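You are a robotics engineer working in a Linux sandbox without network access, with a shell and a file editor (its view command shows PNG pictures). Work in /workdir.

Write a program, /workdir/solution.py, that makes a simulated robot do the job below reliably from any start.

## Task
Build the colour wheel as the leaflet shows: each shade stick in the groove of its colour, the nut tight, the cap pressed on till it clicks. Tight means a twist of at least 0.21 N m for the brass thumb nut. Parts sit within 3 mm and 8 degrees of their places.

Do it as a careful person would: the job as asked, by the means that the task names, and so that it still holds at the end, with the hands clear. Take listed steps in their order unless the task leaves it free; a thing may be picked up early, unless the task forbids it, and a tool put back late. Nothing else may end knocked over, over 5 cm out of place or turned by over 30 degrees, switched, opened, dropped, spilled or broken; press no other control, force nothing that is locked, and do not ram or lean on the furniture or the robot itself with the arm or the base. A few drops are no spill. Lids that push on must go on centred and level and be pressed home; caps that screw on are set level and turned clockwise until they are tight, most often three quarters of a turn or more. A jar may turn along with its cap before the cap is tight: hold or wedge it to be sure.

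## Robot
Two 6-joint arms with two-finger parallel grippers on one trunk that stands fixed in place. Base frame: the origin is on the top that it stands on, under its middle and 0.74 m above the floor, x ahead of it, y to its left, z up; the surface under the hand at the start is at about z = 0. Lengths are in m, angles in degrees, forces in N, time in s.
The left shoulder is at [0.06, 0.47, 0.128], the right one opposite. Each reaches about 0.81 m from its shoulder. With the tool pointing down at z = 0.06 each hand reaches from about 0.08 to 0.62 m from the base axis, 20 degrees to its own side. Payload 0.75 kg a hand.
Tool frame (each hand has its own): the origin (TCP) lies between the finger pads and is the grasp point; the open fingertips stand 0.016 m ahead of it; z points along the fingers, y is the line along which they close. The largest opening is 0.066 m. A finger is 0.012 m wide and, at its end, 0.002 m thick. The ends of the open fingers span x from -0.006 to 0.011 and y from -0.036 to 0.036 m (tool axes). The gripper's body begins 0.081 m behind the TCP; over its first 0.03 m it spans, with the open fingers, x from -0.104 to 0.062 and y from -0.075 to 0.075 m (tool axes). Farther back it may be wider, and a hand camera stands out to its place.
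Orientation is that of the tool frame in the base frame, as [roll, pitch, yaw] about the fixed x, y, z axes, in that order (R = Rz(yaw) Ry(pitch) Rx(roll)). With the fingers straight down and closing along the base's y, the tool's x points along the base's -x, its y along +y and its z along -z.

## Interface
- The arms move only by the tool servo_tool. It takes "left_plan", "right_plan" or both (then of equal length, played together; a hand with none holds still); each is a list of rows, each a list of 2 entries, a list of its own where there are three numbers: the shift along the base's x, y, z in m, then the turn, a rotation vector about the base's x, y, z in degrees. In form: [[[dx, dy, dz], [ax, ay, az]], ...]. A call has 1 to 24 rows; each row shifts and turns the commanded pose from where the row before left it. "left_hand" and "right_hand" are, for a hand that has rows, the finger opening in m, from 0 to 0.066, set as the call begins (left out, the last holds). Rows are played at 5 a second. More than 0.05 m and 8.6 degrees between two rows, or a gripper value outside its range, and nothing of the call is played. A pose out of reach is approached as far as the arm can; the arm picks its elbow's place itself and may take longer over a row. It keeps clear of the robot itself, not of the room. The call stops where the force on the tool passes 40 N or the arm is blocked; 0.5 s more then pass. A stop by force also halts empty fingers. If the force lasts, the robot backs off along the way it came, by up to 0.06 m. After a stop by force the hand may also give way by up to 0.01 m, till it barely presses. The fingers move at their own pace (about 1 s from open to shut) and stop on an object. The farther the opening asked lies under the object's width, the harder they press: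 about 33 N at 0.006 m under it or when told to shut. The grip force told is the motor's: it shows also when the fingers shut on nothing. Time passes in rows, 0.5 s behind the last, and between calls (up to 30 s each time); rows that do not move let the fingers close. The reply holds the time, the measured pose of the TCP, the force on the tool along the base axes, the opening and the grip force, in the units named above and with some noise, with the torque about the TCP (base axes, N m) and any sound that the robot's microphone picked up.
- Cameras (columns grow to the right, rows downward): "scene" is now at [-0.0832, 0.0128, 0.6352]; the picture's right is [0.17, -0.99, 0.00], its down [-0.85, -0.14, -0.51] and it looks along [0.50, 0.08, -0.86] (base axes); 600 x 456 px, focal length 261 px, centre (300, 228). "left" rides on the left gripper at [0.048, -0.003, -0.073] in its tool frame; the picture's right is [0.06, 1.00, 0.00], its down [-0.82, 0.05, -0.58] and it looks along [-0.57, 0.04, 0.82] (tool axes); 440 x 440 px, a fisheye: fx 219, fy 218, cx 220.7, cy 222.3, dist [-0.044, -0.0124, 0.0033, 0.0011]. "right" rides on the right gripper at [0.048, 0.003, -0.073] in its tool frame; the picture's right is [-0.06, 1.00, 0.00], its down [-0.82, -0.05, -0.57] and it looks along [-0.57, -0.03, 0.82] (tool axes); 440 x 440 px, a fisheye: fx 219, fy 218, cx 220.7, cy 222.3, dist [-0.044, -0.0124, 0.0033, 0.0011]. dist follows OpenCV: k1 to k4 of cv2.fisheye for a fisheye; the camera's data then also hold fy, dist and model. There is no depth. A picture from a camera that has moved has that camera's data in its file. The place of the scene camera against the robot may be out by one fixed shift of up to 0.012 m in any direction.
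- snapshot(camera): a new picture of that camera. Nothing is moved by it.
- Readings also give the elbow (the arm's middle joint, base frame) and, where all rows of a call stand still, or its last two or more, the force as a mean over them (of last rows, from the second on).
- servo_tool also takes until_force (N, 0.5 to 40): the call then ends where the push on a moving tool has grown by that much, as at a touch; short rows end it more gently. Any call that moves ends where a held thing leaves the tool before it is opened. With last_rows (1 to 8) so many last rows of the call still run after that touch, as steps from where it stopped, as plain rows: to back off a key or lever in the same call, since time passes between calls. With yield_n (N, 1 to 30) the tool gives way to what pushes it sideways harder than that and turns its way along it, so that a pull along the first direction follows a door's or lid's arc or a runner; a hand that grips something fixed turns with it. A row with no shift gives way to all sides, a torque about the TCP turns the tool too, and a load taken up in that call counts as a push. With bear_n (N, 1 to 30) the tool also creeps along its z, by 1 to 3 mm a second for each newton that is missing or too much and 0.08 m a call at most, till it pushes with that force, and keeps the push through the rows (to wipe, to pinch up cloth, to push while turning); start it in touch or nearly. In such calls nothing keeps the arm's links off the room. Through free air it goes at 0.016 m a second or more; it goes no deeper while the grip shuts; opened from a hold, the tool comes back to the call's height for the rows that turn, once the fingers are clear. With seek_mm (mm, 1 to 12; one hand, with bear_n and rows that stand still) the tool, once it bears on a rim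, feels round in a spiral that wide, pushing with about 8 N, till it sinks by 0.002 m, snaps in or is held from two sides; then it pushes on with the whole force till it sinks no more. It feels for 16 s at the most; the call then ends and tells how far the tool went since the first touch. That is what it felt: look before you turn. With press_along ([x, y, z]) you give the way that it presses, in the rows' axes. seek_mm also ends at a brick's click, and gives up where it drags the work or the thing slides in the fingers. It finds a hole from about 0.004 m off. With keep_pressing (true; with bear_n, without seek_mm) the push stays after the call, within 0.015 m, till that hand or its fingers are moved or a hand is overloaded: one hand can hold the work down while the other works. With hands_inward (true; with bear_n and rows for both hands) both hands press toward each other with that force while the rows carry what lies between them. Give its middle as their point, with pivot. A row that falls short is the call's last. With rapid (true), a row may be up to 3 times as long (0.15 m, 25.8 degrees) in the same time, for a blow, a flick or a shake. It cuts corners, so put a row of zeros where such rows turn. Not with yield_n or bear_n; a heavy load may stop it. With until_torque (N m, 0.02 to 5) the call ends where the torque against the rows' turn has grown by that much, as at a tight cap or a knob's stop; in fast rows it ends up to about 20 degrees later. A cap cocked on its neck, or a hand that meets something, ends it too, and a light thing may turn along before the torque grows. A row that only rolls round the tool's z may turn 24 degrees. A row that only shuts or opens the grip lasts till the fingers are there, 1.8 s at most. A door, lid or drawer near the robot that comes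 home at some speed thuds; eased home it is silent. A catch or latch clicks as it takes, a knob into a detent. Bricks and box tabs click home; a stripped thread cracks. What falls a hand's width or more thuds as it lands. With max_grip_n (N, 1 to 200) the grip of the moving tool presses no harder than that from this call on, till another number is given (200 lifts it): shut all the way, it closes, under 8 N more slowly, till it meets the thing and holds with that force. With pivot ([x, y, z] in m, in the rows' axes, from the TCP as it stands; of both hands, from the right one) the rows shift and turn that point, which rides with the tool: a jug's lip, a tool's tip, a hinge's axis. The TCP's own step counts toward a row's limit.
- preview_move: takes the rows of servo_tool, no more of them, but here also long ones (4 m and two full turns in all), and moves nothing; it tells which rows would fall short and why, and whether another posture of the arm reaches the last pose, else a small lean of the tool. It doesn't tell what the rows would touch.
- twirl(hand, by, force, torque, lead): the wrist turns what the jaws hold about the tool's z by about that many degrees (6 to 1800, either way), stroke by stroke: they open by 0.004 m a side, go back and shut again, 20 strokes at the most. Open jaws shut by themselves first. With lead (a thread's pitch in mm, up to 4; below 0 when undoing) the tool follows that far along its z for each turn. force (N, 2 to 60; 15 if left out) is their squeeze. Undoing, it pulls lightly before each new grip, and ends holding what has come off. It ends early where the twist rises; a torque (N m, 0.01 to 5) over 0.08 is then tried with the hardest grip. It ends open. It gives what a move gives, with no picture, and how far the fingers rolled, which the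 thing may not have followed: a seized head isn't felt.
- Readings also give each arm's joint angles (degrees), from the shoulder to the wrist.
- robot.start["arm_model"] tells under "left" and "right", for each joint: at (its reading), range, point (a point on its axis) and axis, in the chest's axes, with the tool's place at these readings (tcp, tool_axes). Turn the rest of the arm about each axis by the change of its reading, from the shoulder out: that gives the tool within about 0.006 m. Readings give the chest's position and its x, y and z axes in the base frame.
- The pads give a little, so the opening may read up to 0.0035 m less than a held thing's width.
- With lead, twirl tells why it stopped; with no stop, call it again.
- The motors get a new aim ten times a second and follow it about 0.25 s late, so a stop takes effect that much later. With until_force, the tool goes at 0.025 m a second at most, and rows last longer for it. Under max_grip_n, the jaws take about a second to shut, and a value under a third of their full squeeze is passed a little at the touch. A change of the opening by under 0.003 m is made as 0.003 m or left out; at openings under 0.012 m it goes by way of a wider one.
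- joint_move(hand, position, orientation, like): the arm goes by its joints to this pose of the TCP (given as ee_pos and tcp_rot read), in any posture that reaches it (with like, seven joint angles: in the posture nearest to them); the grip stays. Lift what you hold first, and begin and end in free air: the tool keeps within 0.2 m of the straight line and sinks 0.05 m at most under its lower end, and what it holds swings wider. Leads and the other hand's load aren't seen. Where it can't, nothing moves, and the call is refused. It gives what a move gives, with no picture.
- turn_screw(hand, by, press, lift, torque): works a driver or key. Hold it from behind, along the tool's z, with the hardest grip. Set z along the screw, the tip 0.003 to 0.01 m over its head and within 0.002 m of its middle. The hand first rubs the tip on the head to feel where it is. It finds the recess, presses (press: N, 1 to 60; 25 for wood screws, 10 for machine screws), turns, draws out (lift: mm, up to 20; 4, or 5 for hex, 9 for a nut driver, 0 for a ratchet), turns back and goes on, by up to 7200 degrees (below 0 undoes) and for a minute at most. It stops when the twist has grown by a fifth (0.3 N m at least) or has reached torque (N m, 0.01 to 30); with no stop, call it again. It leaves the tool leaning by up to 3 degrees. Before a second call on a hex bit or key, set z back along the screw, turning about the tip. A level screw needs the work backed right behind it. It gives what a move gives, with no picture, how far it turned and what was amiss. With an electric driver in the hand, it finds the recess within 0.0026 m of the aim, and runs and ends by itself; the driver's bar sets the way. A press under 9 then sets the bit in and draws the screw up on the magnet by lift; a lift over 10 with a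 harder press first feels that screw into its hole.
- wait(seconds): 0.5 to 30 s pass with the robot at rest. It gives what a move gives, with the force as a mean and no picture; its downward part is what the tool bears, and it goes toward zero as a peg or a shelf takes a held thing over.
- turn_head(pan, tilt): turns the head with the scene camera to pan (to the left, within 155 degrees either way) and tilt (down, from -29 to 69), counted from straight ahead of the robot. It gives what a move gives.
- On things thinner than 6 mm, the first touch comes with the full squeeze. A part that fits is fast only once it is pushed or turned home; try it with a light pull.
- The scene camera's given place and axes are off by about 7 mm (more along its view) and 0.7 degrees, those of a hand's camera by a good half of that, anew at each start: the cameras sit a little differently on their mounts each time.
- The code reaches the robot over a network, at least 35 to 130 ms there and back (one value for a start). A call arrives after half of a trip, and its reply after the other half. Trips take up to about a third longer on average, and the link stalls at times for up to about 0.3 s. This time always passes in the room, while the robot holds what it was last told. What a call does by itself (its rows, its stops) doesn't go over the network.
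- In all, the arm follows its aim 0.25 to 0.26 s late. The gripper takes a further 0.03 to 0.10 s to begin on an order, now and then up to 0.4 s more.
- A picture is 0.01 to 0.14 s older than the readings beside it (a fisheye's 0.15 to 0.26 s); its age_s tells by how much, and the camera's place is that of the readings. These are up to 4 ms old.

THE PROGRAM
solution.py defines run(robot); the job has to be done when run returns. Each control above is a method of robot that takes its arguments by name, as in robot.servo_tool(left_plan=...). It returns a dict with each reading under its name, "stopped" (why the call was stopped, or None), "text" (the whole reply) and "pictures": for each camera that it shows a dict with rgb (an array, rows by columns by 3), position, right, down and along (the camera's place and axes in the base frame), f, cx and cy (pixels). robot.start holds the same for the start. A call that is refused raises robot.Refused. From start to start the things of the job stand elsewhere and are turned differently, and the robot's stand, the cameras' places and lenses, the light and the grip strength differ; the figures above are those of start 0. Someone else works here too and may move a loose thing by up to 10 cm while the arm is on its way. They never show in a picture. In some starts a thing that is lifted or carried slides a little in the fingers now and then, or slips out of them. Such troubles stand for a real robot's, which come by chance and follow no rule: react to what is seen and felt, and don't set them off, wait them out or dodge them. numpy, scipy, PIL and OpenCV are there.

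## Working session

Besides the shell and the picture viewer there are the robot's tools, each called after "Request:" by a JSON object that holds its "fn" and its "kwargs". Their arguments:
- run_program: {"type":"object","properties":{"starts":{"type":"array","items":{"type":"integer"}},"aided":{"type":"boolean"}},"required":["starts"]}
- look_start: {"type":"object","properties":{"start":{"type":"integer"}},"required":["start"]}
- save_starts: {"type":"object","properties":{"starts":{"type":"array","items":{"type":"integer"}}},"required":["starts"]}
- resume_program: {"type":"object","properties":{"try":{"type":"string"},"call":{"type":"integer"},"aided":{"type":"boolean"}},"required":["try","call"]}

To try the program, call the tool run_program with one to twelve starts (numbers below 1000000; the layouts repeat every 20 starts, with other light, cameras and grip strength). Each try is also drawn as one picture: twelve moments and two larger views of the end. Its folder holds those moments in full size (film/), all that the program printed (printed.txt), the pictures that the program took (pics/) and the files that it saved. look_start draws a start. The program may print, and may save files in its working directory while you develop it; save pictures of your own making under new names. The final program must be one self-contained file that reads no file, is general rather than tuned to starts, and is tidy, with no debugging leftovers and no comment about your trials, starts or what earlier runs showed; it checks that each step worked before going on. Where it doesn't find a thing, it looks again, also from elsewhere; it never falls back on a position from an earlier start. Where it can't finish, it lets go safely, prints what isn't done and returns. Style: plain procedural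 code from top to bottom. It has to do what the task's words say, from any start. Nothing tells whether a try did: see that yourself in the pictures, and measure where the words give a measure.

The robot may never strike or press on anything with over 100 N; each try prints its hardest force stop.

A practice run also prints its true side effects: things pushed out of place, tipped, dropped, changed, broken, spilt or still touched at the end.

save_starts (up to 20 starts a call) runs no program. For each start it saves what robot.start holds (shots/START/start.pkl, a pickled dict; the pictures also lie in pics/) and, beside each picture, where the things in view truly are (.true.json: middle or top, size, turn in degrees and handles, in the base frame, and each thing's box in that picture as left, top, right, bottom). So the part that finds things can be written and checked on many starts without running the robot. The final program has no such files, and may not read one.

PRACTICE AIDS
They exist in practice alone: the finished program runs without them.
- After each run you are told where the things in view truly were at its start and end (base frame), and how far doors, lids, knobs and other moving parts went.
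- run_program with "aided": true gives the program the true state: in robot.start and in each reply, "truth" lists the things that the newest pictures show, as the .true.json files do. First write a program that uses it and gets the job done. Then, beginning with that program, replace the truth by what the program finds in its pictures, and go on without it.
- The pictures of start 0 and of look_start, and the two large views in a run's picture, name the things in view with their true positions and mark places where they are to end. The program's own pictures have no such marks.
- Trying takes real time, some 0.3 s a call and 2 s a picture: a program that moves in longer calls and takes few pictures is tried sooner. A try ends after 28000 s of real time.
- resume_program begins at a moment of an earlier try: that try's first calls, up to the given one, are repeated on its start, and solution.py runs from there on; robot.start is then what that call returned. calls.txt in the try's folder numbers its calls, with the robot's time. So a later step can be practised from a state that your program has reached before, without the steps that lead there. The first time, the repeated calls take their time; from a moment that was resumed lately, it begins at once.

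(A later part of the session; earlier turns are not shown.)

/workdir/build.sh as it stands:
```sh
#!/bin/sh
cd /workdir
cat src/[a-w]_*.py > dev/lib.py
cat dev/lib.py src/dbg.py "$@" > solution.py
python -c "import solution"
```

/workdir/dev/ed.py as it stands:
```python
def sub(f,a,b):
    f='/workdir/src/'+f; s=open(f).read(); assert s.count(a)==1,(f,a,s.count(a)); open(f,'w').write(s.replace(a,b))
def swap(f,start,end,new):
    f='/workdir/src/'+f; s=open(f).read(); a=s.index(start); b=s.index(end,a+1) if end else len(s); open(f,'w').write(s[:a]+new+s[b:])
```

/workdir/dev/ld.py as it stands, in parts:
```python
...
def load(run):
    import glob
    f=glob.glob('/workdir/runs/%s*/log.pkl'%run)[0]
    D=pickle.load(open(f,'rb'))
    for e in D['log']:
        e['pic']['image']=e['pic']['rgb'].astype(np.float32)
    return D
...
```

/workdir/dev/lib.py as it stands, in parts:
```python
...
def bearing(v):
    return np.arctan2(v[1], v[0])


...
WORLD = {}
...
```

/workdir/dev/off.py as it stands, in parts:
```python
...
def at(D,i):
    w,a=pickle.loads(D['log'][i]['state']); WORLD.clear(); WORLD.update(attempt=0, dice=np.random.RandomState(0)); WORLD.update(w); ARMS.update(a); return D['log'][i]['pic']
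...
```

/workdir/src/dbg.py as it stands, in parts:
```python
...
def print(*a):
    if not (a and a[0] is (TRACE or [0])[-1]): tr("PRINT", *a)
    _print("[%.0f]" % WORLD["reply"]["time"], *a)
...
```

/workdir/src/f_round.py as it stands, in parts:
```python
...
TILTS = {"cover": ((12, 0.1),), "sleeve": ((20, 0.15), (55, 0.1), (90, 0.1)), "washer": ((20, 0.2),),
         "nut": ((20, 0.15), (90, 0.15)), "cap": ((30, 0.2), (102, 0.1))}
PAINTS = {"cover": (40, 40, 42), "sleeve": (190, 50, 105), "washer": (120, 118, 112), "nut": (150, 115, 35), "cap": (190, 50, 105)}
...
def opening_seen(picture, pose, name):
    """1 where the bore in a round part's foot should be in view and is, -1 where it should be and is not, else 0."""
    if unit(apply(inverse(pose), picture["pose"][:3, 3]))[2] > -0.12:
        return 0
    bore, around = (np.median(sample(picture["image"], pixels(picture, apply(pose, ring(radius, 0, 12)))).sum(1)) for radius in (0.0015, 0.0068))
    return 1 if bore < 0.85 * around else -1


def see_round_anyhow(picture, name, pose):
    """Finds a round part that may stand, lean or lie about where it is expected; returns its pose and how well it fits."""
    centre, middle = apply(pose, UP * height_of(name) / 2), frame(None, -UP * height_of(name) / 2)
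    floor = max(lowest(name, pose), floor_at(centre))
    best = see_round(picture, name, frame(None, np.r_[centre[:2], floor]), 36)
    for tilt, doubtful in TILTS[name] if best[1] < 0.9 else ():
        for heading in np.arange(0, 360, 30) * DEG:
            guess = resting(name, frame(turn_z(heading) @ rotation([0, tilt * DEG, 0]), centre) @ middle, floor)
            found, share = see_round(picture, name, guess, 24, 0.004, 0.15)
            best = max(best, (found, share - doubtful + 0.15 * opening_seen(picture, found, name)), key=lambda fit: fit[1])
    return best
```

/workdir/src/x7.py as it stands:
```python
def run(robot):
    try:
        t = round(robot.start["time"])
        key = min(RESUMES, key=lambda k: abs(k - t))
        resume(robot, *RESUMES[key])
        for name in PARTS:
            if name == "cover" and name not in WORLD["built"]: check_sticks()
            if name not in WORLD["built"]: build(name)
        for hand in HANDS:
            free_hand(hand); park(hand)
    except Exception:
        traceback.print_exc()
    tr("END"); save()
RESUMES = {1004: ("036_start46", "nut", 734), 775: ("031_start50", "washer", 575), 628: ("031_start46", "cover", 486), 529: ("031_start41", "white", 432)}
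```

```bash
cd /workdir && python - <<'E'
import sys; sys.path.insert(0,'dev')
from ed import *
sub('f_round.py','"cap": ((30, 0.2), (102, 0.1))}','"cap": ((30, 0.2), (102, 0.1), (114, 0.1))}')
sub('f_round.py','0.15 * opening_seen','0.2 * opening_seen')
E
./build.sh src/x7.py; cd dev; cat > t_cap.py <<'E'
from off import *
D=load('036_start46')
for i in range(len(D['log'])):
    e=D['log'][i]
    if i in (36,37,38):
        p=at(D,i)
        if 'cap' not in WORLD['places']: continue
        t=time.time()
        g=WORLD['places']['cap']
        T,s=see_round_anyhow(p,'cap',g)
        print(i,e['camera'],T[:3,3],np.degrees(np.arccos(T[2,2])),np.degrees(bearing(T[:3,2])),s,opening_seen(p,T,'cap'),time.time()-t)
E
python t_cap.py; grep -n "INSPECT cap" -B3 -A12 ../runs/036_start46/trace.txt | head -60
```

```text
36 left [0.08 0.1  0.01] 102.60757812704685 15.50300075689412 0.8941176470588235 1 3.594726324081421
228-[1016]   travel left [104.2  85.6  66.5] [180.    0.  153.4] err [ 0.3 -0.3 -1. ] [ 0.5  0.1 -0.1] F [ 0.1 -1.9  5. ]
229-[1016] look 36 left call 739
230-[1016]    anyhow cap [ 76.3 102.9   6.9] [-24.1  70.1  -6.9] 0.9 True
231:[1016]   INSPECT cap [82. 99.  0.] [0. 0. 0.] True
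232-[1016] PLAN cap 4.9 0.4 left [-6.5 -1.  16.3] [180.  -25.    8.4]
233-[1026]   travel left [ 89.1 107.2  53.2] [180.   46.9  18.6] err [-0.9 -0.6  0.7] [-0.2  0.2  0.1] F [0.7 0.  3.5]
234-[1026] look 37 left call 743
235-[1026]    see cap [-1.1 -0.1 -0. ] [-0.3 -0.3  0. ] at [ 75.9 102.9   7.9] [-24.   69.8  -6.5] share 0.62
236-[1028]    step err [-0.5  0.   0.5] [-0.   0.3  0.1] F [ 1.2 -1.4  4.2]
237-[1028] look 38 left call 746
238-[1028]    see cap [-3.5  0.2 -4.3] [-0.  -0.1  0. ] at [ 70.8 101.9   9.7] [-24.   69.7  -6.4] share 0.67
239-[1031]    step err [-0.7  0.2  0.4] [-0.1  0.2  0.1] F [ 1.9 -0.6  4.8]
240-[1032]    fingers 0.0 0.0173 15.5
241-[1034] look 39 left call 751
242-[1034]    see cap [ 4.1  0.6 10. ] [-0.1 -0.1  0. ] at [ 82.4 104.4  25.2] [-24.3  69.3  -6.3] share 0.62
243-[1034]    held [ 6.1 -0.1  9.3] [176.1 -24.7   9.3] in seat [-187.8  156.3 -102.4] [-23.9  69.4  -5.6]
--
284-[1085]   travel right [272.8 -48.3 206.6] [-180.    15.  -116.4] err [0.6 0.3 0.3] [ 0.1  0.  -0.1] F [-1.4 -3.4 -3. ]
285-[1085] look 48 right call 796
286-[1085]    anyhow cap [269.8 -52.2 134.7] [  4.6  37.  178.9] 0.87 True
287:[1085]   INSPECT cap [268.8 -51.6 130.2] [ -2.5  -4.1 -30.6] False
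288-[1091]   travel right [ 240. -340.  230.] [180.   0. 180.] err [ 2.  -0.5 -0. ] [-0.2 -0.  -0.1] F [5.4 4.8 2.9]
289-[1091] look 49 scene call 798
290-[1095]   travel left [272.7 120.  152.1] [180.   0.  92.] err [ 0.6  0.4 -0.3] [-0.  -0.1 -0.5] F [-5.2  8.7 -0.9]
291-[1095] look 50 left call 800
292-[1098]   travel left [240. 340. 230.] [180.   0. 180.] err [ 1.1 -0.6  0.4] [ 0.1 -0.1 -0.1] F [ 5.9 -4.   3.2]
293-[1102]   travel right [ 275.7 -437.    73.2] [-180.     0.  -143.2] err [ 0.1 -1.2  0. ] [-0.3  0.3  0.2] F [0.4 0.7 5.2]
294-[1102] look 51 right call 804
295-[1102]    anyhow cap [ 276.6 -432.4   -0.1] [-0. -0.  0.] 0.29 False
296:[1102]   INSPECT cap [ 257.5 -447.     0. ] [0. 0. 0.] False
297-[1108]   travel right [ 277.4 -214.8  158.8] [-180.     0.  -129.9] err [ 1.4 -0.3  0.7] [ 0.  -0.3  0.2] F [-4.7 -7.1 -3.5]
298-[1108] look 52 right call 806
299-[1111]   travel right [ 240. -340.  230.] [180.   0. 180.] err [ 0.5  0.2 -1.2] [-0.2 -0.2  0.1] F [5.8 5.2 2.2]
300-[1115]   travel left [140.5  31.1 152.1] [-180.    0.   71.] err [-0.7 -0.6  0.9] [-0.1 -0.2 -0.3] F [-2.1 10.6 -4. ]
301-[1115] look 53 left call 809
302-[1119]   travel left [240. 340. 230.] [180.   0. 180.] err [ 0.8 -0.8  0.3] [ 0.2 -0.2  0.1] F [ 6.8 -5.2  3.3]
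303-[1122]   travel right [ 147.3 -125.   158.8] [-180.     0.  -133.7] err [-1.5 -0.1 -1.5] [ 0.2 -0.1  0. ] F [-1.9 -9.1 -1.8]
304-[1122] look 54 right call 812
305-[1125]   travel right [ 240. -340.  230.] [180.   0. 180.] err [ 1.   0.4 -1.1] [-0.3 -0.3  0.1] F [ 1.1  0.8 -5.9]
306-[1129]   travel left [376.7  50.1 152.1] [-180.     0.   127.3] err [-0.6 -0.3  1. ] [ 0.1 -0.2 -0.1] F [-4.3  5.5  0.3]
307-[1129] look 55 left call 815
308-[1133]   travel left [240. 340. 230.] [180.   0. 180.] err [ 0.7 -0.3  0.4] [0.1 0.  0.1] F [ 6.1 -5.5  2.9]
--
330-[1168]   travel right [ 324.4 -433.3   68.7] [-180.   -10.  -171.4] err [ 0.1  0.  -0.5] [-0.2  0.   0.3] F [-1.2  0.1  6.3]
331-[1168] look 63 right call 838
332-[1168]    anyhow cap [ 300.5 -439.9   -0. ] [ 0. -0. -0.] 0.19 False
333:[1168]   INSPECT cap [ 293.5 -435.     0. ] [0. 0. 0.] False
334-[1175]   travel right [ 282.3 -186.   156.2] [-180.   -10.   -99.9] err [0.4 0.6 0.4] [-0.  -0.1  0.1] F [-6.5 -8.6 -4.9]
335-[1175] look 64 right call 841
336-[1179]   travel right [ 240. -340.  230.] [180.   0. 180.] err [1.7 0.1 0.2] [-0.1 -0.2  0.1] F [5.9 2.7 1.6]
337-[1182]   travel left [279.9 206.   69.2] [180.  -10.  130.2] err [ 1.  -0.8 -0.1] [-0.1 -0.  -0.2] F [ 0.8 -0.5  4.8]
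338-[1182] look 65 left call 845
339-[1182]    anyhow cap [272.9 218.8   8. ] [ 0. -0.  0.] 0.18 False
340:[1182]   INSPECT cap [259. 234.   8.] [0. 0. 0.] False
341-[1189]   travel left [143.7  29.8 152.1] [180.   0. 101.] err [ 0.1 -0.2  0.1] [-0.  0. -0.] F [-2.1 11.8 -3.3]
342-[1189] look 66 left call 848
343-[1193]   travel left [240. 340. 230.] [180.   0. 180.] err [ 0.2 -0.8 -0.3] [-0.1 -0.2 -0.1] F [ 5.  -5.   1.7]
344-[1196]   travel right [ 147.3 -125.   158.8] [-180.     0.  -133.7] err [-0.  -0.6  0.9] [ 0.2 -0.2  0.1] F [-1.  -8.  -1.5]
345-[1196] look 67 right call 851
346-[1199]   travel right [ 240. -340.  230.] [180.   0. 180.] err [ 1.  -0.8 -1.2] [-0.1 -0.2 -0.1] F [-0.1  1.4 -6. ]
```

Request:
{"fn": "resume_program", "kwargs": {"try": "036_start46", "call": 734}}

```text
start 46: the program ran to its end; ended at 1126 s after 77 calls; force stops 0; side effects: none; picture: runs/038_start46/film.png
truly, at the start (base frame, m): wheel stand middle [0.265, -0.052, 0.071], turned -90.0 degrees; red shade stick middle [0.287, 0.2, 0.019], turned 90.0 degrees; orange shade stick middle [0.331, -0.28, 0.019], turned -90.0 degrees; yellow shade stick middle [0.155, 0.2, 0.019], turned 90.0 degrees; green shade stick middle [0.199, -0.28, 0.019], turned -90.0 degrees; teal shade stick middle [0.375, 0.2, 0.019], turned 90.0 degrees; blue shade stick middle [0.243, -0.28, 0.019], turned -90.0 degrees; purple shade stick middle [0.199, 0.2, 0.019], turned 90.0 degrees; pink shade stick middle [0.375, -0.28, 0.019], turned -90.0 degrees; brown shade stick middle [0.155, -0.28, 0.019], turned -90.0 degrees; black shade stick middle [0.331, 0.2, 0.019], turned 90.0 degrees; grey shade stick middle [0.287, -0.28, 0.019], turned -90.0 degrees; white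 shade stick middle [0.243, 0.2, 0.019], turned 90.0 degrees; black wheel cover middle [0.335, 0.095, 0.019], turned -90.0 degrees; pink grip sleeve middle [0.421, -0.163, 0.018], turned -38.0 degrees; wide washer middle [0.265, -0.19, 0.017], turned -90.0 degrees
truly, at the end (base frame, m): wheel stand middle [0.266, -0.051, 0.071], turned -90.0 degrees; red shade stick middle [0.332, -0.051, 0.048], turned 0.0 degrees; orange shade stick middle [0.323, -0.084, 0.048], turned -30.0 degrees; yellow shade stick middle [0.299, -0.108, 0.048], turned -60.0 degrees; green shade stick middle [0.266, -0.117, 0.048], turned -90.0 degrees; teal shade stick middle [0.232, -0.108, 0.048], turned -120.0 degrees; blue shade stick middle [0.208, -0.083, 0.048], turned -150.0 degrees; purple shade stick middle [0.199, -0.05, 0.048], turned -180.0 degrees; pink shade stick middle [0.208, -0.017, 0.048], turned 150.0 degrees; brown shade stick middle [0.233, 0.007, 0.048], turned 120.0 degrees; black shade stick middle [0.266, 0.016, 0.048], turned 90.0 degrees; grey shade stick middle [0.299, 0.007, 0.048], turned 60.0 degrees; white shade stick middle [0.323, -0.017, 0.048], turned 30.0 degrees; black wheel cover middle [0.265, -0.05, 0.059], turned -122.0 degrees; pink grip sleeve middle [0.266, -0.05, 0.088], turned 96.0 degrees; wide washer middle [0.266, -0.05, 0.107], turned -32.0 degrees
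```

```bash
cd /workdir && cat runs/038_start46/printed.txt; cut -c1-200 runs/038_start46/trace.txt | head -120
```

```text
[1012]   travel right [ 240. -340.  230.] [180.   0. 180.] err [ 0.2  0.1 -0.8] [-0.  -0.1 -0.1] F [-4.6 -2.5 -4.7]
[1017]   travel left [104.2  85.6  66.5] [180.    0.  153.4] err [ 0.1 -0.3 -1.2] [ 0.6  0.2 -0.1] F [-1.2 -0.8  4. ]
[1017] look 0 left call 740
[1017]    anyhow cap [ 76.2 103.6  12. ] [159.6  76.6 174.1] 0.94 True
[1017]   INSPECT cap [82. 99.  0.] [0. 0. 0.] True
[1017] PLAN cap 21.4 11.6 left [-9.8  0.8 12.7] [180.  -50.   -4.8]
[1017] PLAN cap 0.0 0.0 right [ 0.5  1.9 18.2] [ 180.    0. -105.]
[1032]   travel left [ 90.2 107.3  53.8] [180.   52.6  15. ] err [-0.6 -0.7  0.2] [-0.4  0.4 -0.1] F [ 1.4 -0.6  4.6]
[1032] look 1 left call 744
[1032]    see cap [-0.4  0.5 -1.8] [-0.5 -0.3  0. ] at [ 74.4 103.6  12.8] [158.7  76.9 173.6] share 0.87
[1034]    step err [-0.5 -0.2  0.3] [ 0.  -0.   0.1] F [ 1.4 -0.6  2.9]
[1034] look 2 left call 747
[1034]    see cap [-0.7 -0.1  1.5] [0.5 0.2 0. ] at [ 76.  103.8  13.2] [159.5  76.7 173.9] share 0.93
[1036]    step err [-2.2  1.9 -0.2] [ 0.3  0.6 -0.2] F [-3.2  5.1  3.3]
[1038]    fingers 0.0 0.017 16.1
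[1040] look 3 left call 752
[1040]    see cap [-0.  -4.1 -0.9] [-1.2  1.3 -0. ] at [77.9 98.2 28.6] [160.3  75.7 175.7] share 0.76
[1040]    held [-5.6  0.2 17.8] [-174.4  -51.6   -8.9] in seat [-192.3  150.   -99.1] [159.6  75.7 175.3]
[1040] PLAN cap 0.0 0.0 right [ 0.5  1.9 18.2] [ 180.    0. -105.]
[1053]   travel left [175.6  67.1  52.1] [-178.5  -39.8  -96.7] err [ 1.8  0.1 -0.5] [-0.  -0.2  0.3] F [-0.4 -1.5  4.3]
[1053] look 4 left call 757
[1053]    see cap [ 0.5 -0.1 -1. ] [-0.4  0.7 -0. ] at [173.1  59.7  34.3] [  0.3  12.7 -90.2] share 0.96
[1053]    held [-6.1  0.3 18.8] [-174.7  -52.3   -9. ] in seat [-97.  112.  -93.5] [  0.3  12.9 -90. ]
[1056]    step err [-0.2 -0.5  0.6] [-0.2 -0.2 -0.2] F [ 1.3 -0.3  3.3]
[1057]    fingers 0.032299999999999995 0.032 0.1
[1070]   travel left [176.   46.8  81.4] [-180.    15.   105.6] err [ 1.  -1.3  0.2] [ 0.  -0.   0.2] F [-0.9 -1.2  3.6]
[1070] look 5 left call 765
[1070]    anyhow cap [174.5  60.8  10.5] [ 0.   0.1 -0. ] 0.81 True
[1070]   INSPECT cap [175.2  60.6  10.3] [  0.8  12.1 -89.7] True
[1070] PLAN cap 0.0 0.0 right [ 0.5  1.9 18.2] [ 180.    0. -105.]
[1078]   travel left [240. 340. 230.] [180.   0. 180.] err [-0.4  0.1 -0.9] [ 0.2 -0.1 -0.1] F [ 0.7 -1.4 -5.6]
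[1083]   travel right [175.   62.7  63.7] [-180.    0. -105.] err [ 0.4 -0.1  1. ] [ 0.3 -0.1 -0. ] F [1.5 3.3 4.1]
[1083] look 6 right call 769
[1083]    see cap [-1.4 -0.3  0.6] [-0.  0. -0.] at [173.2  60.5  11.2] [-0.  0. -0.] share 0.76
[1085]    step err [ 0.2 -0.1  0.9] [ 0.1  0.  -0.1] F [0.7 1.4 4.6]
[1085] look 7 right call 772
[1085]    see cap [-0.2  0.2 -2.3] [ 0.2 -0.1 -0. ] at [173.   60.7   8.9] [ 0.2 -0.1 -0. ] share 0.79
[1087]    step err [-0.1  0.9  1.7] [ 0.3 -0.1  0.2] F [0.  3.  3.6]
[1089]    fingers 0.0 0.0168 15.2
[1090] look 8 right call 777
[1090]    see cap [ 0.5  0.8 -1. ] [-0.5  0.6 -0. ] at [173.   61.5  24.4] [-0.4  0.6 -0.1] share 0.81
[1090]    held [ 0.1  0.6 15.7] [ 179.7   -0.6 -105.2] in seat [ -97.1  113.8 -103.4] [-0.2  0.6  0.2]
[1096]   travel right [270.  -52.5 166.4] [-179.4    0.3 -105.4] err [-0.3  0.2  0.3] [-0.1 -0.2  0.1] F [0.6 2.1 3.5]
[1096] look 9 right call 781
[1096]    see cap [-0.1 -0.5  1. ] [ 0.2 -0.5 -0. ] at [269.7 -53.  151.4] [ 0.1 -0.3 -0.3] share 0.85
[1096]    held [ 0.5  0.5 14.8] [ 179.9   -0.1 -105.2] in seat [ 0.1 -0.7 23.2] [ 0.3 -0.3 -0.1]
[1096]    wheel [ 0.1  1.6 -0.9] [ 0.1 -0.1  0.2] 97
[1096] look 10 right call 782
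[1096]    see cap [-0.1 -0.1  0.3] [0.7 0.  0. ] at [269.5 -53.1 151.7] [ 0.8 -0.3 -0.3] share 0.88
[1096]    held [ 0.7  0.6 14.5] [-179.4   -0.2 -105.2] in seat [ 0.  -0.8 23.4] [ 0.9 -0.3 -0.1]
[1098]    step err [ 0.6 -0.2  2. ] [ 0.1 -0.1  0.1] F [-1.6 -3.2  2.3]
[1100]    step err [ 0.1  0.1 -1.2] [-0.1 -0.2  0.2] F [ 0.2  0.8 -5. ]
[1102]    step err [ 0.6 -0.4  0.2] [-0.2 -0.  -0.1] F [1.  1.3 3.9]
[1104]    step err [ 0.6  0.3 -0. ] [ 0.1 -0.1  0.1] F [-2.  -4.6 -4.4]
[1106]    step err [0.2 0.3 0.4] [-0.1 -0.1  0.2] F [0.3 0.7 3. ]
[1106] look 11 right call 793
[1106]    see cap [-0.1 -0.3  0.6] [ 0.7 -0.3 -0. ] at [269.2 -51.5 138.5] [ 0.7 -0.3 -0.3] share 0.92
[1106]    held [ 1.   0.6 13.9] [-178.7    0.1 -105.2] in seat [-0.4  0.8 10.3] [ 0.9 -0.3 -0. ]
[1108]    step err [ 0.1  0.2 -0.1] [-0.2 -0.1 -0.1] F [0.8 0.8 2.8]
[1108] look 12 right call 796
[1108]    see cap [0.1 0.  0.2] [ 0.8 -0.2 -0. ] at [269.4 -51.1 130.3] [ 1.  -0.3  0. ] share 0.96
[1108]    held [ 0.9  0.6 13.7] [-177.9    0.4 -105.2] in seat [-0.1  1.3  2.1] [ 1.1 -0.3  0.3]
[1109]    fingers 0.0 0.0165 26.6
[1116]    ! None ['heard: snap']
[1116]    bear 30 [ 0.3 -0.9 19.3] depth 22
[1118]    fingers 0.032299999999999995 0.032 0.0
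[1120] look 13 right call 807
[1120]    wheel [ 0.   1.8 -0.7] [0.  0.  0.1] 121
[1120]    see cap [-0.4 -0.8 -0.8] [ 2.4 -0.5 -0. ] at [269.3 -51.4 128.7] [ 2.2 -0.5 -0.1] share 0.96
[1120]    misplaced cap [0.87 1.21 2.46 0.  ]
[1120] BUILT cap call 807
[1126]   travel right [ 240. -340.  230.] [180.   0. 180.] err [ 0.7 -1.1 -1.4] [-0.2  0.1 -0.3] F [5.4 6.2 3.4]
[1126] END
```

View /workdir/runs/038_start46/film.png

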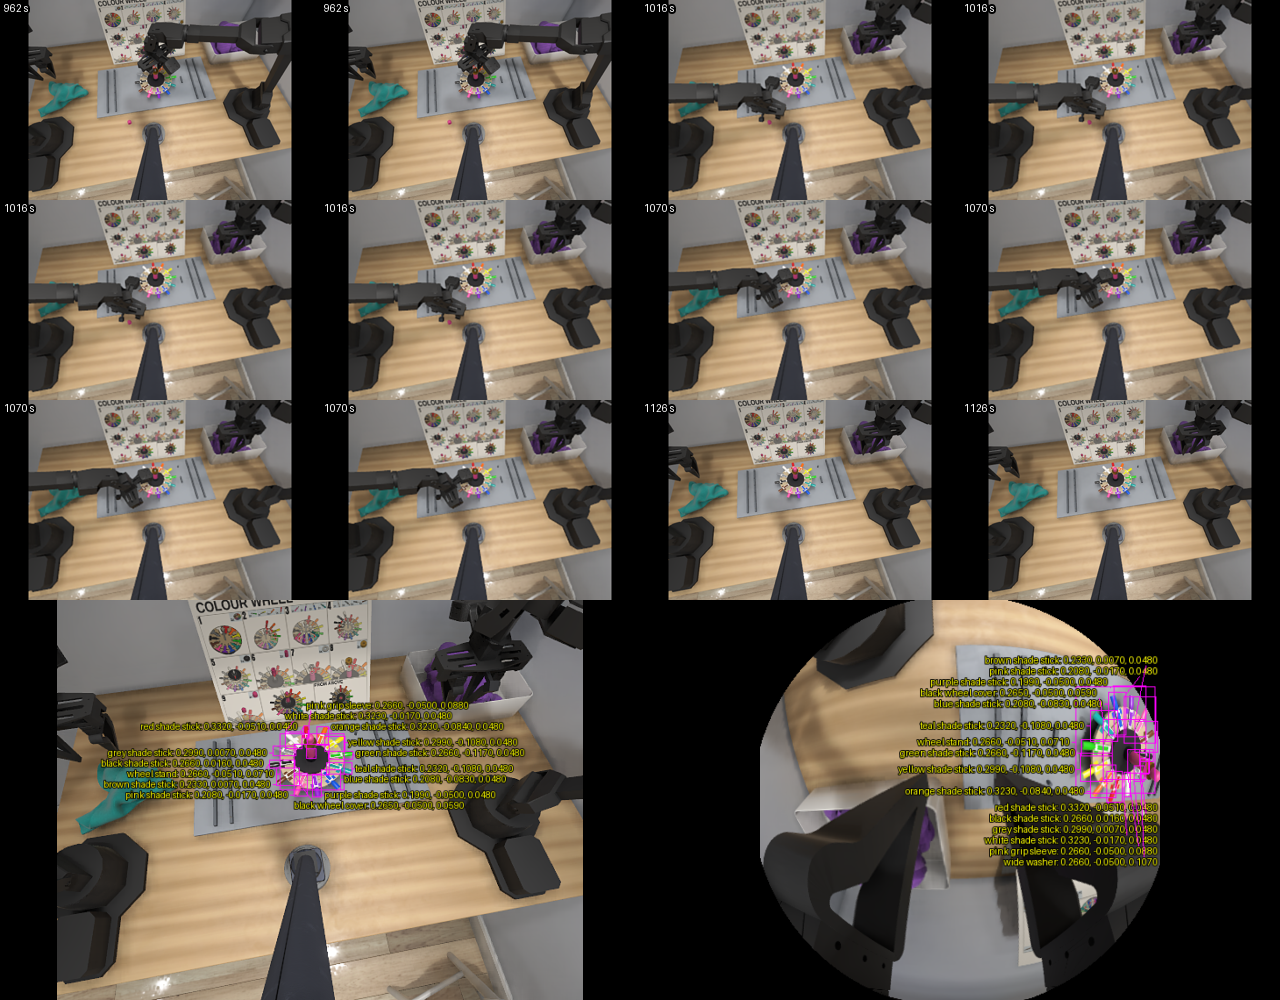

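```bash
cd /workdir && ./build.sh
```

```text
(no output)
```

Request:
{"fn": "run_program", "kwargs": {"starts": [100,102,105,108,111,114]}}

```text
start 100: the program ran to its end; ended at 1011 s after 750 calls; force stops 0; side effects: none; picture: runs/039_start100/film.png
truly, at the start (base frame, m): wheel stand middle [0.319, 0.002, 0.071], turned -91.0 degrees; red shade stick middle [0.347, 0.253, 0.019], turned 89.0 degrees; orange shade stick middle [0.379, -0.227, 0.019], turned -91.0 degrees; yellow shade stick middle [0.215, 0.256, 0.019], turned 89.0 degrees; green shade stick middle [0.247, -0.224, 0.019], turned -91.0 degrees; teal shade stick middle [0.435, 0.251, 0.019], turned 89.0 degrees; blue shade stick middle [0.291, -0.225, 0.019], turned -91.0 degrees; purple shade stick middle [0.259, 0.255, 0.019], turned 89.0 degrees; pink shade stick middle [0.423, -0.228, 0.019], turned -91.0 degrees; brown shade stick middle [0.203, -0.223, 0.019], turned -91.0 degrees; black shade stick middle [0.391, 0.252, 0.019], turned 89.0 degrees; grey shade stick middle [0.335, -0.226, 0.019], turned -91.0 degrees; white shade stick middle [0.303, 0.254, 0.019], turned 89.0 degrees; black wheel cover middle [0.393, 0.147, 0.019], turned -91.0 degrees; pink grip sleeve middle [0.446, -0.154, 0.026], turned 139.0 degrees; wide washer middle [0.316, -0.136, 0.017], turned -91.0 degrees
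truly, at the end (base frame, m): wheel stand middle [0.319, 0.001, 0.071], turned -90.0 degrees; red shade stick middle [0.386, 0.0, 0.048], turned 0.0 degrees; orange shade stick middle [0.377, -0.033, 0.048], turned -30.0 degrees; yellow shade stick middle [0.352, -0.057, 0.048], turned -60.0 degrees; green shade stick middle [0.319, -0.065, 0.048], turned -90.0 degrees; teal shade stick middle [0.286, -0.056, 0.048], turned -121.0 degrees; blue shade stick middle [0.261, -0.032, 0.048], turned -150.0 degrees; purple shade stick middle [0.253, 0.002, 0.048], turned 180.0 degrees; pink shade stick middle [0.262, 0.035, 0.048], turned 150.0 degrees; brown shade stick middle [0.287, 0.059, 0.048], turned 120.0 degrees; black shade stick middle [0.32, 0.067, 0.048], turned 90.0 degrees; grey shade stick middle [0.353, 0.058, 0.048], turned 60.0 degrees; white shade stick middle [0.377, 0.034, 0.048], turned 30.0 degrees; black wheel cover middle [0.32, 0.001, 0.059], turned 26.0 degrees; pink grip sleeve middle [0.32, 0.001, 0.088], turned 176.0 degrees; wide washer middle [0.32, 0.001, 0.107], turned -35.0 degrees
[933] The nut took a twist of 0.29 N m.

start 102: the program ran to its end; ended at 1085 s after 800 calls; force stops 0; side effects: none; picture: runs/039_start102/film.png
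truly, at the start (base frame, m): wheel stand middle [0.365, -0.002, 0.071], turned -90.0 degrees; red shade stick middle [0.387, 0.25, 0.019], turned 90.0 degrees; orange shade stick middle [0.431, -0.23, 0.019], turned -90.0 degrees; yellow shade stick middle [0.255, 0.25, 0.019], turned 90.0 degrees; green shade stick middle [0.299, -0.23, 0.019], turned -90.0 degrees; teal shade stick middle [0.475, 0.25, 0.019], turned 90.0 degrees; blue shade stick middle [0.343, -0.23, 0.019], turned -90.0 degrees; purple shade stick middle [0.299, 0.25, 0.019], turned 90.0 degrees; pink shade stick middle [0.475, -0.23, 0.019], turned -90.0 degrees; brown shade stick middle [0.255, -0.23, 0.019], turned -90.0 degrees; black shade stick middle [0.431, 0.25, 0.019], turned 90.0 degrees; grey shade stick middle [0.387, -0.23, 0.019], turned -90.0 degrees; white shade stick middle [0.343, 0.25, 0.019], turned 90.0 degrees; black wheel cover middle [0.435, 0.145, 0.019], turned -90.0 degrees; pink grip sleeve middle [0.489, -0.051, 0.026], turned -26.0 degrees; wide washer middle [0.365, -0.14, 0.017], turned -90.0 degrees
truly, at the end (base frame, m): wheel stand middle [0.366, -0.003, 0.071], turned -94.0 degrees; red shade stick middle [0.432, -0.008, 0.048], turned -5.0 degrees; orange shade stick middle [0.421, -0.04, 0.048], turned -33.0 degrees; yellow shade stick middle [0.394, -0.063, 0.048], turned -64.0 degrees; green shade stick middle [0.36, -0.069, 0.048], turned -94.0 degrees; teal shade stick middle [0.328, -0.058, 0.048], turned -124.0 degrees; blue shade stick middle [0.306, -0.032, 0.048], turned -154.0 degrees; purple shade stick middle [0.299, 0.002, 0.048], turned 176.0 degrees; pink shade stick middle [0.311, 0.035, 0.048], turned 146.0 degrees; brown shade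 stick middle [0.337, 0.057, 0.048], turned 115.0 degrees; black shade stick middle [0.371, 0.064, 0.048], turned 86.0 degrees; grey shade stick middle [0.403, 0.052, 0.048], turned 56.0 degrees; white shade stick middle [0.425, 0.026, 0.048], turned 26.0 degrees; black wheel cover middle [0.365, -0.003, 0.059], turned -126.0 degrees; pink grip sleeve middle [0.365, -0.003, 0.088], turned 0.0 degrees; wide washer middle [0.365, -0.003, 0.107], turned -36.0 degrees
[1001] The nut took a twist of 0.31 N m.

start 105: the program ran to its end; ended at 937 s after 555 calls; force stops 0; side effects: none; picture: runs/039_start105/film.png
truly, at the start (base frame, m): wheel stand middle [0.365, -0.052, 0.071], turned -90.0 degrees; red shade stick middle [0.387, 0.2, 0.019], turned 90.0 degrees; orange shade stick middle [0.431, -0.279, 0.019], turned -90.0 degrees; yellow shade stick middle [0.255, 0.2, 0.019], turned 90.0 degrees; green shade stick middle [0.299, -0.279, 0.019], turned -90.0 degrees; teal shade stick middle [0.475, 0.2, 0.019], turned 90.0 degrees; blue shade stick middle [0.343, -0.279, 0.019], turned -90.0 degrees; purple shade stick middle [0.299, 0.2, 0.019], turned 90.0 degrees; pink shade stick middle [0.475, -0.279, 0.019], turned -90.0 degrees; brown shade stick middle [0.255, -0.279, 0.019], turned -90.0 degrees; black shade stick middle [0.431, 0.2, 0.019], turned 90.0 degrees; grey shade stick middle [0.387, -0.279, 0.019], turned -90.0 degrees; white shade stick middle [0.343, 0.2, 0.019], turned 90.0 degrees; black wheel cover middle [0.435, 0.095, 0.019], turned -90.0 degrees; pink grip sleeve middle [0.426, -0.165, 0.026], turned 88.0 degrees; wide washer middle [0.365, -0.19, 0.017], turned -90.0 degrees
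truly, at the end (base frame, m): wheel stand middle [0.365, -0.052, 0.071], turned -90.0 degrees; red shade stick middle [0.432, -0.052, 0.048], turned 0.0 degrees; orange shade stick middle [0.423, -0.085, 0.048], turned -30.0 degrees; yellow shade stick middle [0.399, -0.11, 0.048], turned -60.0 degrees; green shade stick middle [0.365, -0.119, 0.048], turned -90.0 degrees; teal shade stick middle [0.332, -0.11, 0.048], turned -119.0 degrees; blue shade stick middle [0.307, -0.086, 0.048], turned -150.0 degrees; purple shade stick middle [0.299, -0.051, 0.048], turned 179.0 degrees; pink shade stick middle [0.307, -0.019, 0.048], turned 150.0 degrees; brown shade stick middle [0.332, 0.005, 0.048], turned 120.0 degrees; black shade stick middle [0.364, 0.015, 0.048], turned 90.0 degrees; grey shade stick middle [0.398, 0.006, 0.048], turned 60.0 degrees; white shade stick middle [0.343, 0.2, 0.019], turned 90.0 degrees; black wheel cover middle [0.435, 0.095, 0.019], turned -90.0 degrees; pink grip sleeve middle [0.426, -0.165, 0.026], turned 88.0 degrees; wide washer middle [0.365, -0.19, 0.017], turned -90.0 degrees
[316] Trouble with the teal stick: the teal stick is not where it was.
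[620] Trouble with the white stick: the white stick is not where it was.
[651] Trouble with the white stick: no hand can bring the white stick to its place.
[694] Trouble with the white stick: no hand can bring the white stick to its place.
[741] Trouble with the white stick: no hand can bring the white stick to its place.
[791] Trouble with the white stick: no hand can bring the white stick to its place.
[839] Trouble with the white stick: the white stick is not where it was.
[870] Trouble with the white stick: no hand can bring the white stick to its place.
[932] Trouble with the white stick: the white stick is not where it was.
[932] Stopped: the white stick could not be put in its place. Not done: white stick, cover, sleeve, washer, nut, cap.

start 108: the program ran to its end; ended at 1032 s after 760 calls; force stops 0; side effects: none; picture: runs/039_start108/film.png
truly, at the start (base frame, m): wheel stand middle [0.315, -0.002, 0.071], turned -90.0 degrees; red shade stick middle [0.337, 0.25, 0.019], turned 90.0 degrees; orange shade stick middle [0.381, -0.23, 0.019], turned -90.0 degrees; yellow shade stick middle [0.205, 0.25, 0.019], turned 90.0 degrees; green shade stick middle [0.249, -0.23, 0.019], turned -90.0 degrees; teal shade stick middle [0.425, 0.25, 0.019], turned 90.0 degrees; blue shade stick middle [0.293, -0.23, 0.019], turned -90.0 degrees; purple shade stick middle [0.249, 0.25, 0.019], turned 90.0 degrees; pink shade stick middle [0.425, -0.23, 0.019], turned -90.0 degrees; brown shade stick middle [0.205, -0.23, 0.019], turned -90.0 degrees; black shade stick middle [0.381, 0.25, 0.019], turned 90.0 degrees; grey shade stick middle [0.337, -0.23, 0.019], turned -90.0 degrees; white shade stick middle [0.293, 0.25, 0.019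], turned 90.0 degrees; black wheel cover middle [0.385, 0.145, 0.019], turned -90.0 degrees; pink grip sleeve middle [0.449, -0.029, 0.026], turned -91.0 degrees; wide washer middle [0.315, -0.14, 0.017], turned -90.0 degrees
truly, at the end (base frame, m): wheel stand middle [0.315, -0.001, 0.071], turned -90.0 degrees; red shade stick middle [0.381, -0.002, 0.048], turned 0.0 degrees; orange shade stick middle [0.373, -0.035, 0.048], turned -30.0 degrees; yellow shade stick middle [0.348, -0.059, 0.048], turned -60.0 degrees; green shade stick middle [0.316, -0.067, 0.048], turned -88.0 degrees; teal shade stick middle [0.282, -0.059, 0.048], turned -120.0 degrees; blue shade stick middle [0.258, -0.035, 0.048], turned -150.0 degrees; purple shade stick middle [0.249, -0.001, 0.048], turned -180.0 degrees; pink shade stick middle [0.258, 0.032, 0.048], turned 150.0 degrees; brown shade stick middle [0.282, 0.056, 0.048], turned 120.0 degrees; black shade stick middle [0.315, 0.065, 0.048], turned 90.0 degrees; grey shade stick middle [0.349, 0.056, 0.048], turned 60.0 degrees; white shade stick middle [0.373, 0.031, 0.048], turned 30.0 degrees; black wheel cover middle [0.315, -0.002, 0.06], turned 150.0 degrees; pink grip sleeve middle [0.316, -0.001, 0.088], turned -94.0 degrees; wide washer middle [0.316, -0.001, 0.107], turned -31.0 degrees
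[671] Trouble with the sleeve: the sleeve is not seen in its place.
[975] The nut took a twist of 0.35 N m.

start 111: the program ran to its end; ended at 1235 s after 842 calls; force stops 0; side effects: none; picture: runs/039_start111/film.png
truly, at the start (base frame, m): wheel stand middle [0.178, -0.008, 0.07], turned 13.0 degrees; red shade stick middle [0.337, 0.25, 0.019], turned 90.0 degrees; orange shade stick middle [0.381, -0.23, 0.019], turned -90.0 degrees; yellow shade stick middle [0.205, 0.25, 0.019], turned 90.0 degrees; green shade stick middle [0.249, -0.23, 0.019], turned -90.0 degrees; teal shade stick middle [0.425, 0.25, 0.019], turned 90.0 degrees; blue shade stick middle [0.293, -0.23, 0.019], turned -90.0 degrees; purple shade stick middle [0.249, 0.25, 0.019], turned 90.0 degrees; pink shade stick middle [0.425, -0.23, 0.019], turned -90.0 degrees; brown shade stick middle [0.205, -0.23, 0.019], turned -90.0 degrees; black shade stick middle [0.381, 0.25, 0.019], turned 90.0 degrees; grey shade stick middle [0.337, -0.23, 0.019], turned -90.0 degrees; white shade stick middle [0.293, 0.25, 0.019], turned 90.0 degrees; black wheel cover middle [0.385, 0.145, 0.019], turned -90.0 degrees; pink grip sleeve middle [0.402, -0.025, 0.026], turned 142.0 degrees; wide washer middle [0.315, -0.14, 0.017], turned -90.0 degrees
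truly, at the end (base frame, m): wheel stand middle [0.159, -0.001, 0.068], turned -5.0 degrees; red shade stick middle [0.168, 0.066, 0.046], turned 85.0 degrees; orange shade stick middle [0.199, 0.054, 0.049], turned 56.0 degrees; yellow shade stick middle [0.221, 0.027, 0.052], turned 26.0 degrees; green shade stick middle [0.227, -0.007, 0.053], turned -5.0 degrees; teal shade stick middle [0.216, -0.039, 0.052], turned -35.0 degrees; blue shade stick middle [0.19, -0.061, 0.049], turned -65.0 degrees; purple shade stick middle [0.156, -0.068, 0.045], turned -95.0 degrees; pink shade stick middle [0.124, -0.055, 0.041], turned -125.0 degrees; brown shade stick middle [0.102, -0.029, 0.038], turned -155.0 degrees; black shade stick middle [0.096, 0.005, 0.037], turned 175.0 degrees; grey shade stick middle [0.108, 0.037, 0.038], turned 145.0 degrees; white shade stick middle [0.133, 0.06, 0.041], turned 116.0 degrees; black wheel cover middle [0.16, -0.001, 0.056], turned -97.0 degrees; pink grip sleeve middle [0.157, -0.001, 0.085], turned 106.0 degrees; brass thumb nut middle [0.154, 0.0, 0.112], turned -150.0 degrees
[936] Trouble with the nut: the nut is not on the post.
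[1030] The nut took a twist of 0.37 N m.
[1152] Trouble with the cap: the cap does not go on.

start 114: the program ran to its end; ended at 1099 s after 791 calls; force stops 0; side effects: none; picture: runs/039_start114/film.png
truly, at the start (base frame, m): wheel stand middle [0.332, -0.012, 0.071], turned -78.0 degrees; red shade stick middle [0.337, 0.25, 0.019], turned 90.0 degrees; orange shade stick middle [0.381, -0.229, 0.019], turned -90.0 degrees; yellow shade stick middle [0.205, 0.25, 0.019], turned 90.0 degrees; green shade stick middle [0.249, -0.229, 0.019], turned -90.0 degrees; teal shade stick middle [0.425, 0.25, 0.019], turned 90.0 degrees; blue shade stick middle [0.293, -0.229, 0.019], turned -90.0 degrees; purple shade stick middle [0.249, 0.25, 0.019], turned 90.0 degrees; pink shade stick middle [0.425, -0.229, 0.019], turned -90.0 degrees; brown shade stick middle [0.205, -0.229, 0.019], turned -90.0 degrees; black shade stick middle [0.381, 0.25, 0.019], turned 90.0 degrees; grey shade stick middle [0.337, -0.229, 0.019], turned -90.0 degrees; white shade stick middle [0.293, 0.25, 0.019], turned 90.0 degrees; black wheel cover middle [0.385, 0.145, 0.019], turned -90.0 degrees; pink grip sleeve middle [0.473, -0.086, 0.019], turned 102.0 degrees; wide washer middle [0.315, -0.14, 0.017], turned -90.0 degrees
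truly, at the end (base frame, m): wheel stand middle [0.333, -0.011, 0.071], turned -78.0 degrees; red shade stick middle [0.398, 0.002, 0.048], turned 12.0 degrees; orange shade stick middle [0.395, -0.032, 0.048], turned -18.0 degrees; yellow shade stick middle [0.377, -0.061, 0.048], turned -49.0 degrees; green shade stick middle [0.345, -0.076, 0.048], turned -79.0 degrees; teal shade stick middle [0.311, -0.074, 0.048], turned -108.0 degrees; blue shade stick middle [0.283, -0.055, 0.048], turned -138.0 degrees; purple shade stick middle [0.268, -0.024, 0.048], turned -168.0 degrees; pink shade stick middle [0.27, 0.01, 0.048], turned 162.0 degrees; brown shade stick middle [0.289, 0.038, 0.048], turned 131.0 degrees; black shade stick middle [0.32, 0.054, 0.048], turned 101.0 degrees; grey shade stick middle [0.354, 0.052, 0.048], turned 71.0 degrees; white shade stick middle [0.382, 0.032, 0.048], turned 42.0 degrees; black wheel cover middle [0.332, -0.011, 0.059], turned -111.0 degrees; pink grip sleeve middle [0.332, -0.012, 0.088], turned -149.0 degrees; wide washer middle [0.332, -0.011, 0.107], turned 89.0 degrees
[544] Trouble with the white stick: the white stick is not where it was.
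[1047] The nut took a twist of 0.37 N m.
```

```bash
cd /workdir; ls runs | tail -8; for s in 100 102 108 111 114; do echo "== $s"; grep -E "heard|twist |misplaced (nut|cap)|bear|PRINT" runs/039_start$s/trace.txt | cut -c1-140 | tail -32; done
```

```text
037_start46
038_start46
039_start100
039_start102
039_start105
039_start108
039_start111
039_start114
== 100
[688]    misplaced nut [0.42 7.81 0.17 0.  ]
[693]    misplaced nut [0.71 7.07 1.22 0.  ]
[700]    bear 13 [  6.8 -11.   13.9] depth 11
[719]    misplaced nut [0.16 6.9  0.52 0.  ]
[726]    bear 13 [  8.1 -14.4  14.7] depth 14
[745]    misplaced nut [0.62 5.45 0.66 0.  ]
[751]    bear 13 [  7.5 -14.   13.8] depth 12
[771]    misplaced nut [0.13 4.95 0.76 0.  ]
[777]    bear 13 [ 5.  -8.5 14. ] depth 12
[796]    misplaced nut [0.42 4.21 0.53 0.  ]
[802]    bear 13 [  7.5 -13.7  13.7] depth 12
[822]    misplaced nut [0.45 2.38 0.41 0.  ]
[828]    bear 13 [  6.1 -12.   14. ] depth 12
[848]    misplaced nut [0.66 0.91 0.52 0.  ]
[854]    bear 13 [  5.5 -12.2  13.5] depth 12
[873]    misplaced nut [0.45 0.48 0.57 0.  ]
[880]    bear 13 [  8.2 -13.   13.6] depth 12
[890]    misplaced nut [ 0.71 -0.24  0.56  0.  ]
[897]    bear 13 [  8.1 -13.4  14.1] depth 12
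[926]    twist 0.293
[931]    misplaced nut [0.27 0.7  0.94 0.  ]
[933] PRINT The nut took a twist of 0.29 N m.
[979]    bear 30 [ 2.1 -2.7 30.8] depth 40
[982]    misplaced cap [0.46 2.3  1.24 0.  ]
[1002]    ! None ['heard: snap']
[1002]    bear 32 [ 4.8 -8.7 24.3] depth 32
[1006]    misplaced cap [0.75 2.26 1.89 0.  ]
== 102
[753]    misplaced nut [1.07 6.78 0.91 0.  ]
[764]    misplaced nut [0.25 8.34 1.51 0.  ]
[771]    bear 13 [10.3 17.  13.4] depth 7
[790]    misplaced nut [0.18 7.16 0.69 0.  ]
[795]    bear 13 [ 9.1 16.8 13.7] depth 8
[814]    misplaced nut [0.31 6.41 0.68 0.  ]
[820]    bear 13 [10.4 15.2 13.9] depth 9
[840]    misplaced nut [0.18 4.89 0.02 0.  ]
[846]    bear 13 [ 9.9 16.3 14.3] depth 12
[865]    misplaced nut [0.4  3.62 0.46 0.  ]
[871]    bear 13 [10.8 15.9 15.4] depth 12
[890]    misplaced nut [0.52 2.64 1.37 0.  ]
[896]    bear 13 [11.4 17.9 14.6] depth 10
[915]    misplaced nut [0.13 1.76 0.53 0.  ]
[923]    bear 13 [12.4 17.7 15. ] depth 13
[942]    misplaced nut [0.27 0.59 0.69 0.  ]
[948]    bear 13 [11.1 18.2 14.3] depth 9
[960]    misplaced nut [0.45 0.47 1.29 0.  ]
[965]    bear 13 [11.5 17.9 13.8] depth 8
[994]    twist 0.309
[999]    misplaced nut [0.85 0.04 2.13 0.  ]
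[1001] PRINT The nut took a twist of 0.31 N m.
[1052]    bear 30 [-0.6  1.2 32.6] depth 43
[1056]    misplaced cap [0.42 0.37 0.36 0.  ]
[1076]    ! None ['heard: snap']
[1076]    bear 32 [ 8.4 12.8 19.5] depth 21
[1080]    misplaced cap [0.58 0.9  1.67 0.  ]
== 108
[671] PRINT Trouble with the sleeve: the sleeve is not seen in its place.
[758]    misplaced nut [0.1  7.97 0.34 0.  ]
[769]    misplaced nut [0.23 8.61 2.12 0.  ]
[776]    bear 13 [ 6.9 12.6 13.7] depth 12
[795]    misplaced nut [0.4  7.7  1.78 0.  ]
[802]    bear 13 [ 6.8 12.3 14.1] depth 12
[821]    misplaced nut [0.52 6.67 1.62 0.  ]
[828]    bear 13 [ 7.1 11.7 13.3] depth 12
[848]    misplaced nut [0.28 5.15 1.21 0.  ]
[854]    bear 13 [ 5.7 10.7 14.5] depth 13
[874]    misplaced nut [0.21 3.96 1.34 0.  ]
[880]    bear 13 [ 7.4 11.5 14.1] depth 12
[899]    misplaced nut [0.4  2.34 0.93 0.  ]
[906]    bear 13 [ 4.6  9.2 15. ] depth 12
[925]    misplaced nut [0.69 1.84 1.9  0.  ]
[930]    bear 13 [ 7.  12.6 13.3] depth 9
[949]    misplaced nut [0.78 0.42 2.18 0.  ]
[956]    bear 13 [ 5.9 10.2 14.4] depth 12
[960]    misplaced nut [0.76 1.72 2.47 0.  ]
[967]    bear 13 [ 5.8  9.5 14.8] depth 13
[969]    twist 0.350
[973]    misplaced nut [0.93 2.05 2.27 0.  ]
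[975] PRINT The nut took a twist of 0.35 N m.
[1023]    ! None ['heard: snap']
[1023]    bear 30 [ 2.2  4.2 21.4] depth 28
[1026]    misplaced cap [0.91 2.78 3.27 0.  ]
== 111
[760]    misplaced nut [0.43 6.78 0.12 0.  ]
[772]    misplaced nut [0.98 7.19 0.59 0.  ]
[778]    bear 13 [-0.1  2.3 13.9] depth 12
[798]    misplaced nut [0.46 6.73 0.24 0.  ]
[805]    bear 13 [ 1.1  6.1 13.7] depth 12
[825]    misplaced nut [0.86 5.32 0.59 0.  ]
[832]    bear 13 [ 1.1  5.4 13.4] depth 12
[852]    misplaced nut [0.85 4.26 0.28 0.  ]
[859]    bear 13 [-0.5  7.7 14.3] depth 12
[880]    misplaced nut [0.9  3.29 0.54 0.  ]
[886]    bear 13 [ 1.7  6.6 13.2] depth 8
[907]    misplaced nut [2.92 1.78 0.35 0.  ]
[915]    bear 13 [ 1.4  2.7 17.3] depth 16
[936]    misplaced nut [3.2  0.88 1.1  0.  ]
[936] PRINT Trouble with the nut: the nut is not on the post.
[952]    misplaced nut [0.42 0.87 1.22 0.  ]
[958]    misplaced nut [2.24 1.25 1.2  0.  ]
[967]    bear 13 [ 1.5  7.2 15.5] depth 17
[988]    misplaced nut [0.94 0.02 0.61 0.  ]
[995]    bear 13 [ 0.8  4.6 14.2] depth 13
[1000]    misplaced nut [2.13 0.12 0.25 0.  ]
[1007]    bear 13 [ 2.3  7.1 14.3] depth 12
[1024]    twist 0.373
[1028]    misplaced nut [1.61 0.07 0.79 0.  ]
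[1030] PRINT The nut took a twist of 0.37 N m.
[1152] PRINT Trouble with the cap: the cap does not go on.
[1183]    misplaced cap [inf inf inf inf]
[1224]    ! None ['heard: snap']
[1224]    bear 30 [-0.1  2.6 15.3] depth 18
[1228]    misplaced cap [0.62 1.32 2.18 0.  ]
== 114
[544] PRINT Trouble with the white stick: the white stick is not where it was.
[817]    misplaced nut [0.33 7.61 0.69 0.  ]
[822]    misplaced nut [0.5  7.89 1.22 0.  ]
[829]    bear 13 [ 6.6 11.8 13.7] depth 11
[848]    misplaced nut [0.53 7.58 1.34 0.  ]
[853]    bear 13 [ 6.2 12.  13.4] depth 9
[872]    misplaced nut [0.6  5.69 0.89 0.  ]
[878]    bear 13 [ 9.1 12.6 13.6] depth 8
[896]    misplaced nut [0.31 4.86 0.81 0.  ]
[903]    bear 13 [ 6.6 11.5 13.6] depth 12
[922]    misplaced nut [0.29 3.93 0.93 0.  ]
[929]    bear 13 [ 6.9 12.3 13.7] depth 12
[948]    misplaced nut [0.38 2.71 0.78 0.  ]
[954]    bear 13 [ 6.2 12.1 13.2] depth 8
[973]    misplaced nut [0.31 1.7  0.42 0.  ]
[979]    bear 13 [ 7.5 12.9 14.3] depth 12
[998]    misplaced nut [0.37 0.94 1.49 0.  ]
[1005]    bear 13 [ 6.  12.3 13.3] depth 13
[1016]    misplaced nut [0.61 0.22 1.79 0.  ]
[1023]    bear 13 [ 5.5 10.1 15.8] depth 16
[1040]    twist 0.372
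[1045]    misplaced nut [0.48 0.29 1.19 0.  ]
[1047] PRINT The nut took a twist of 0.37 N m.
[1089]    ! None ['heard: snap']
[1089]    bear 30 [ 0.6 -3.3 20.5] depth 30
[1092]    misplaced cap [0.46 0.54 1.05 0.  ]
```

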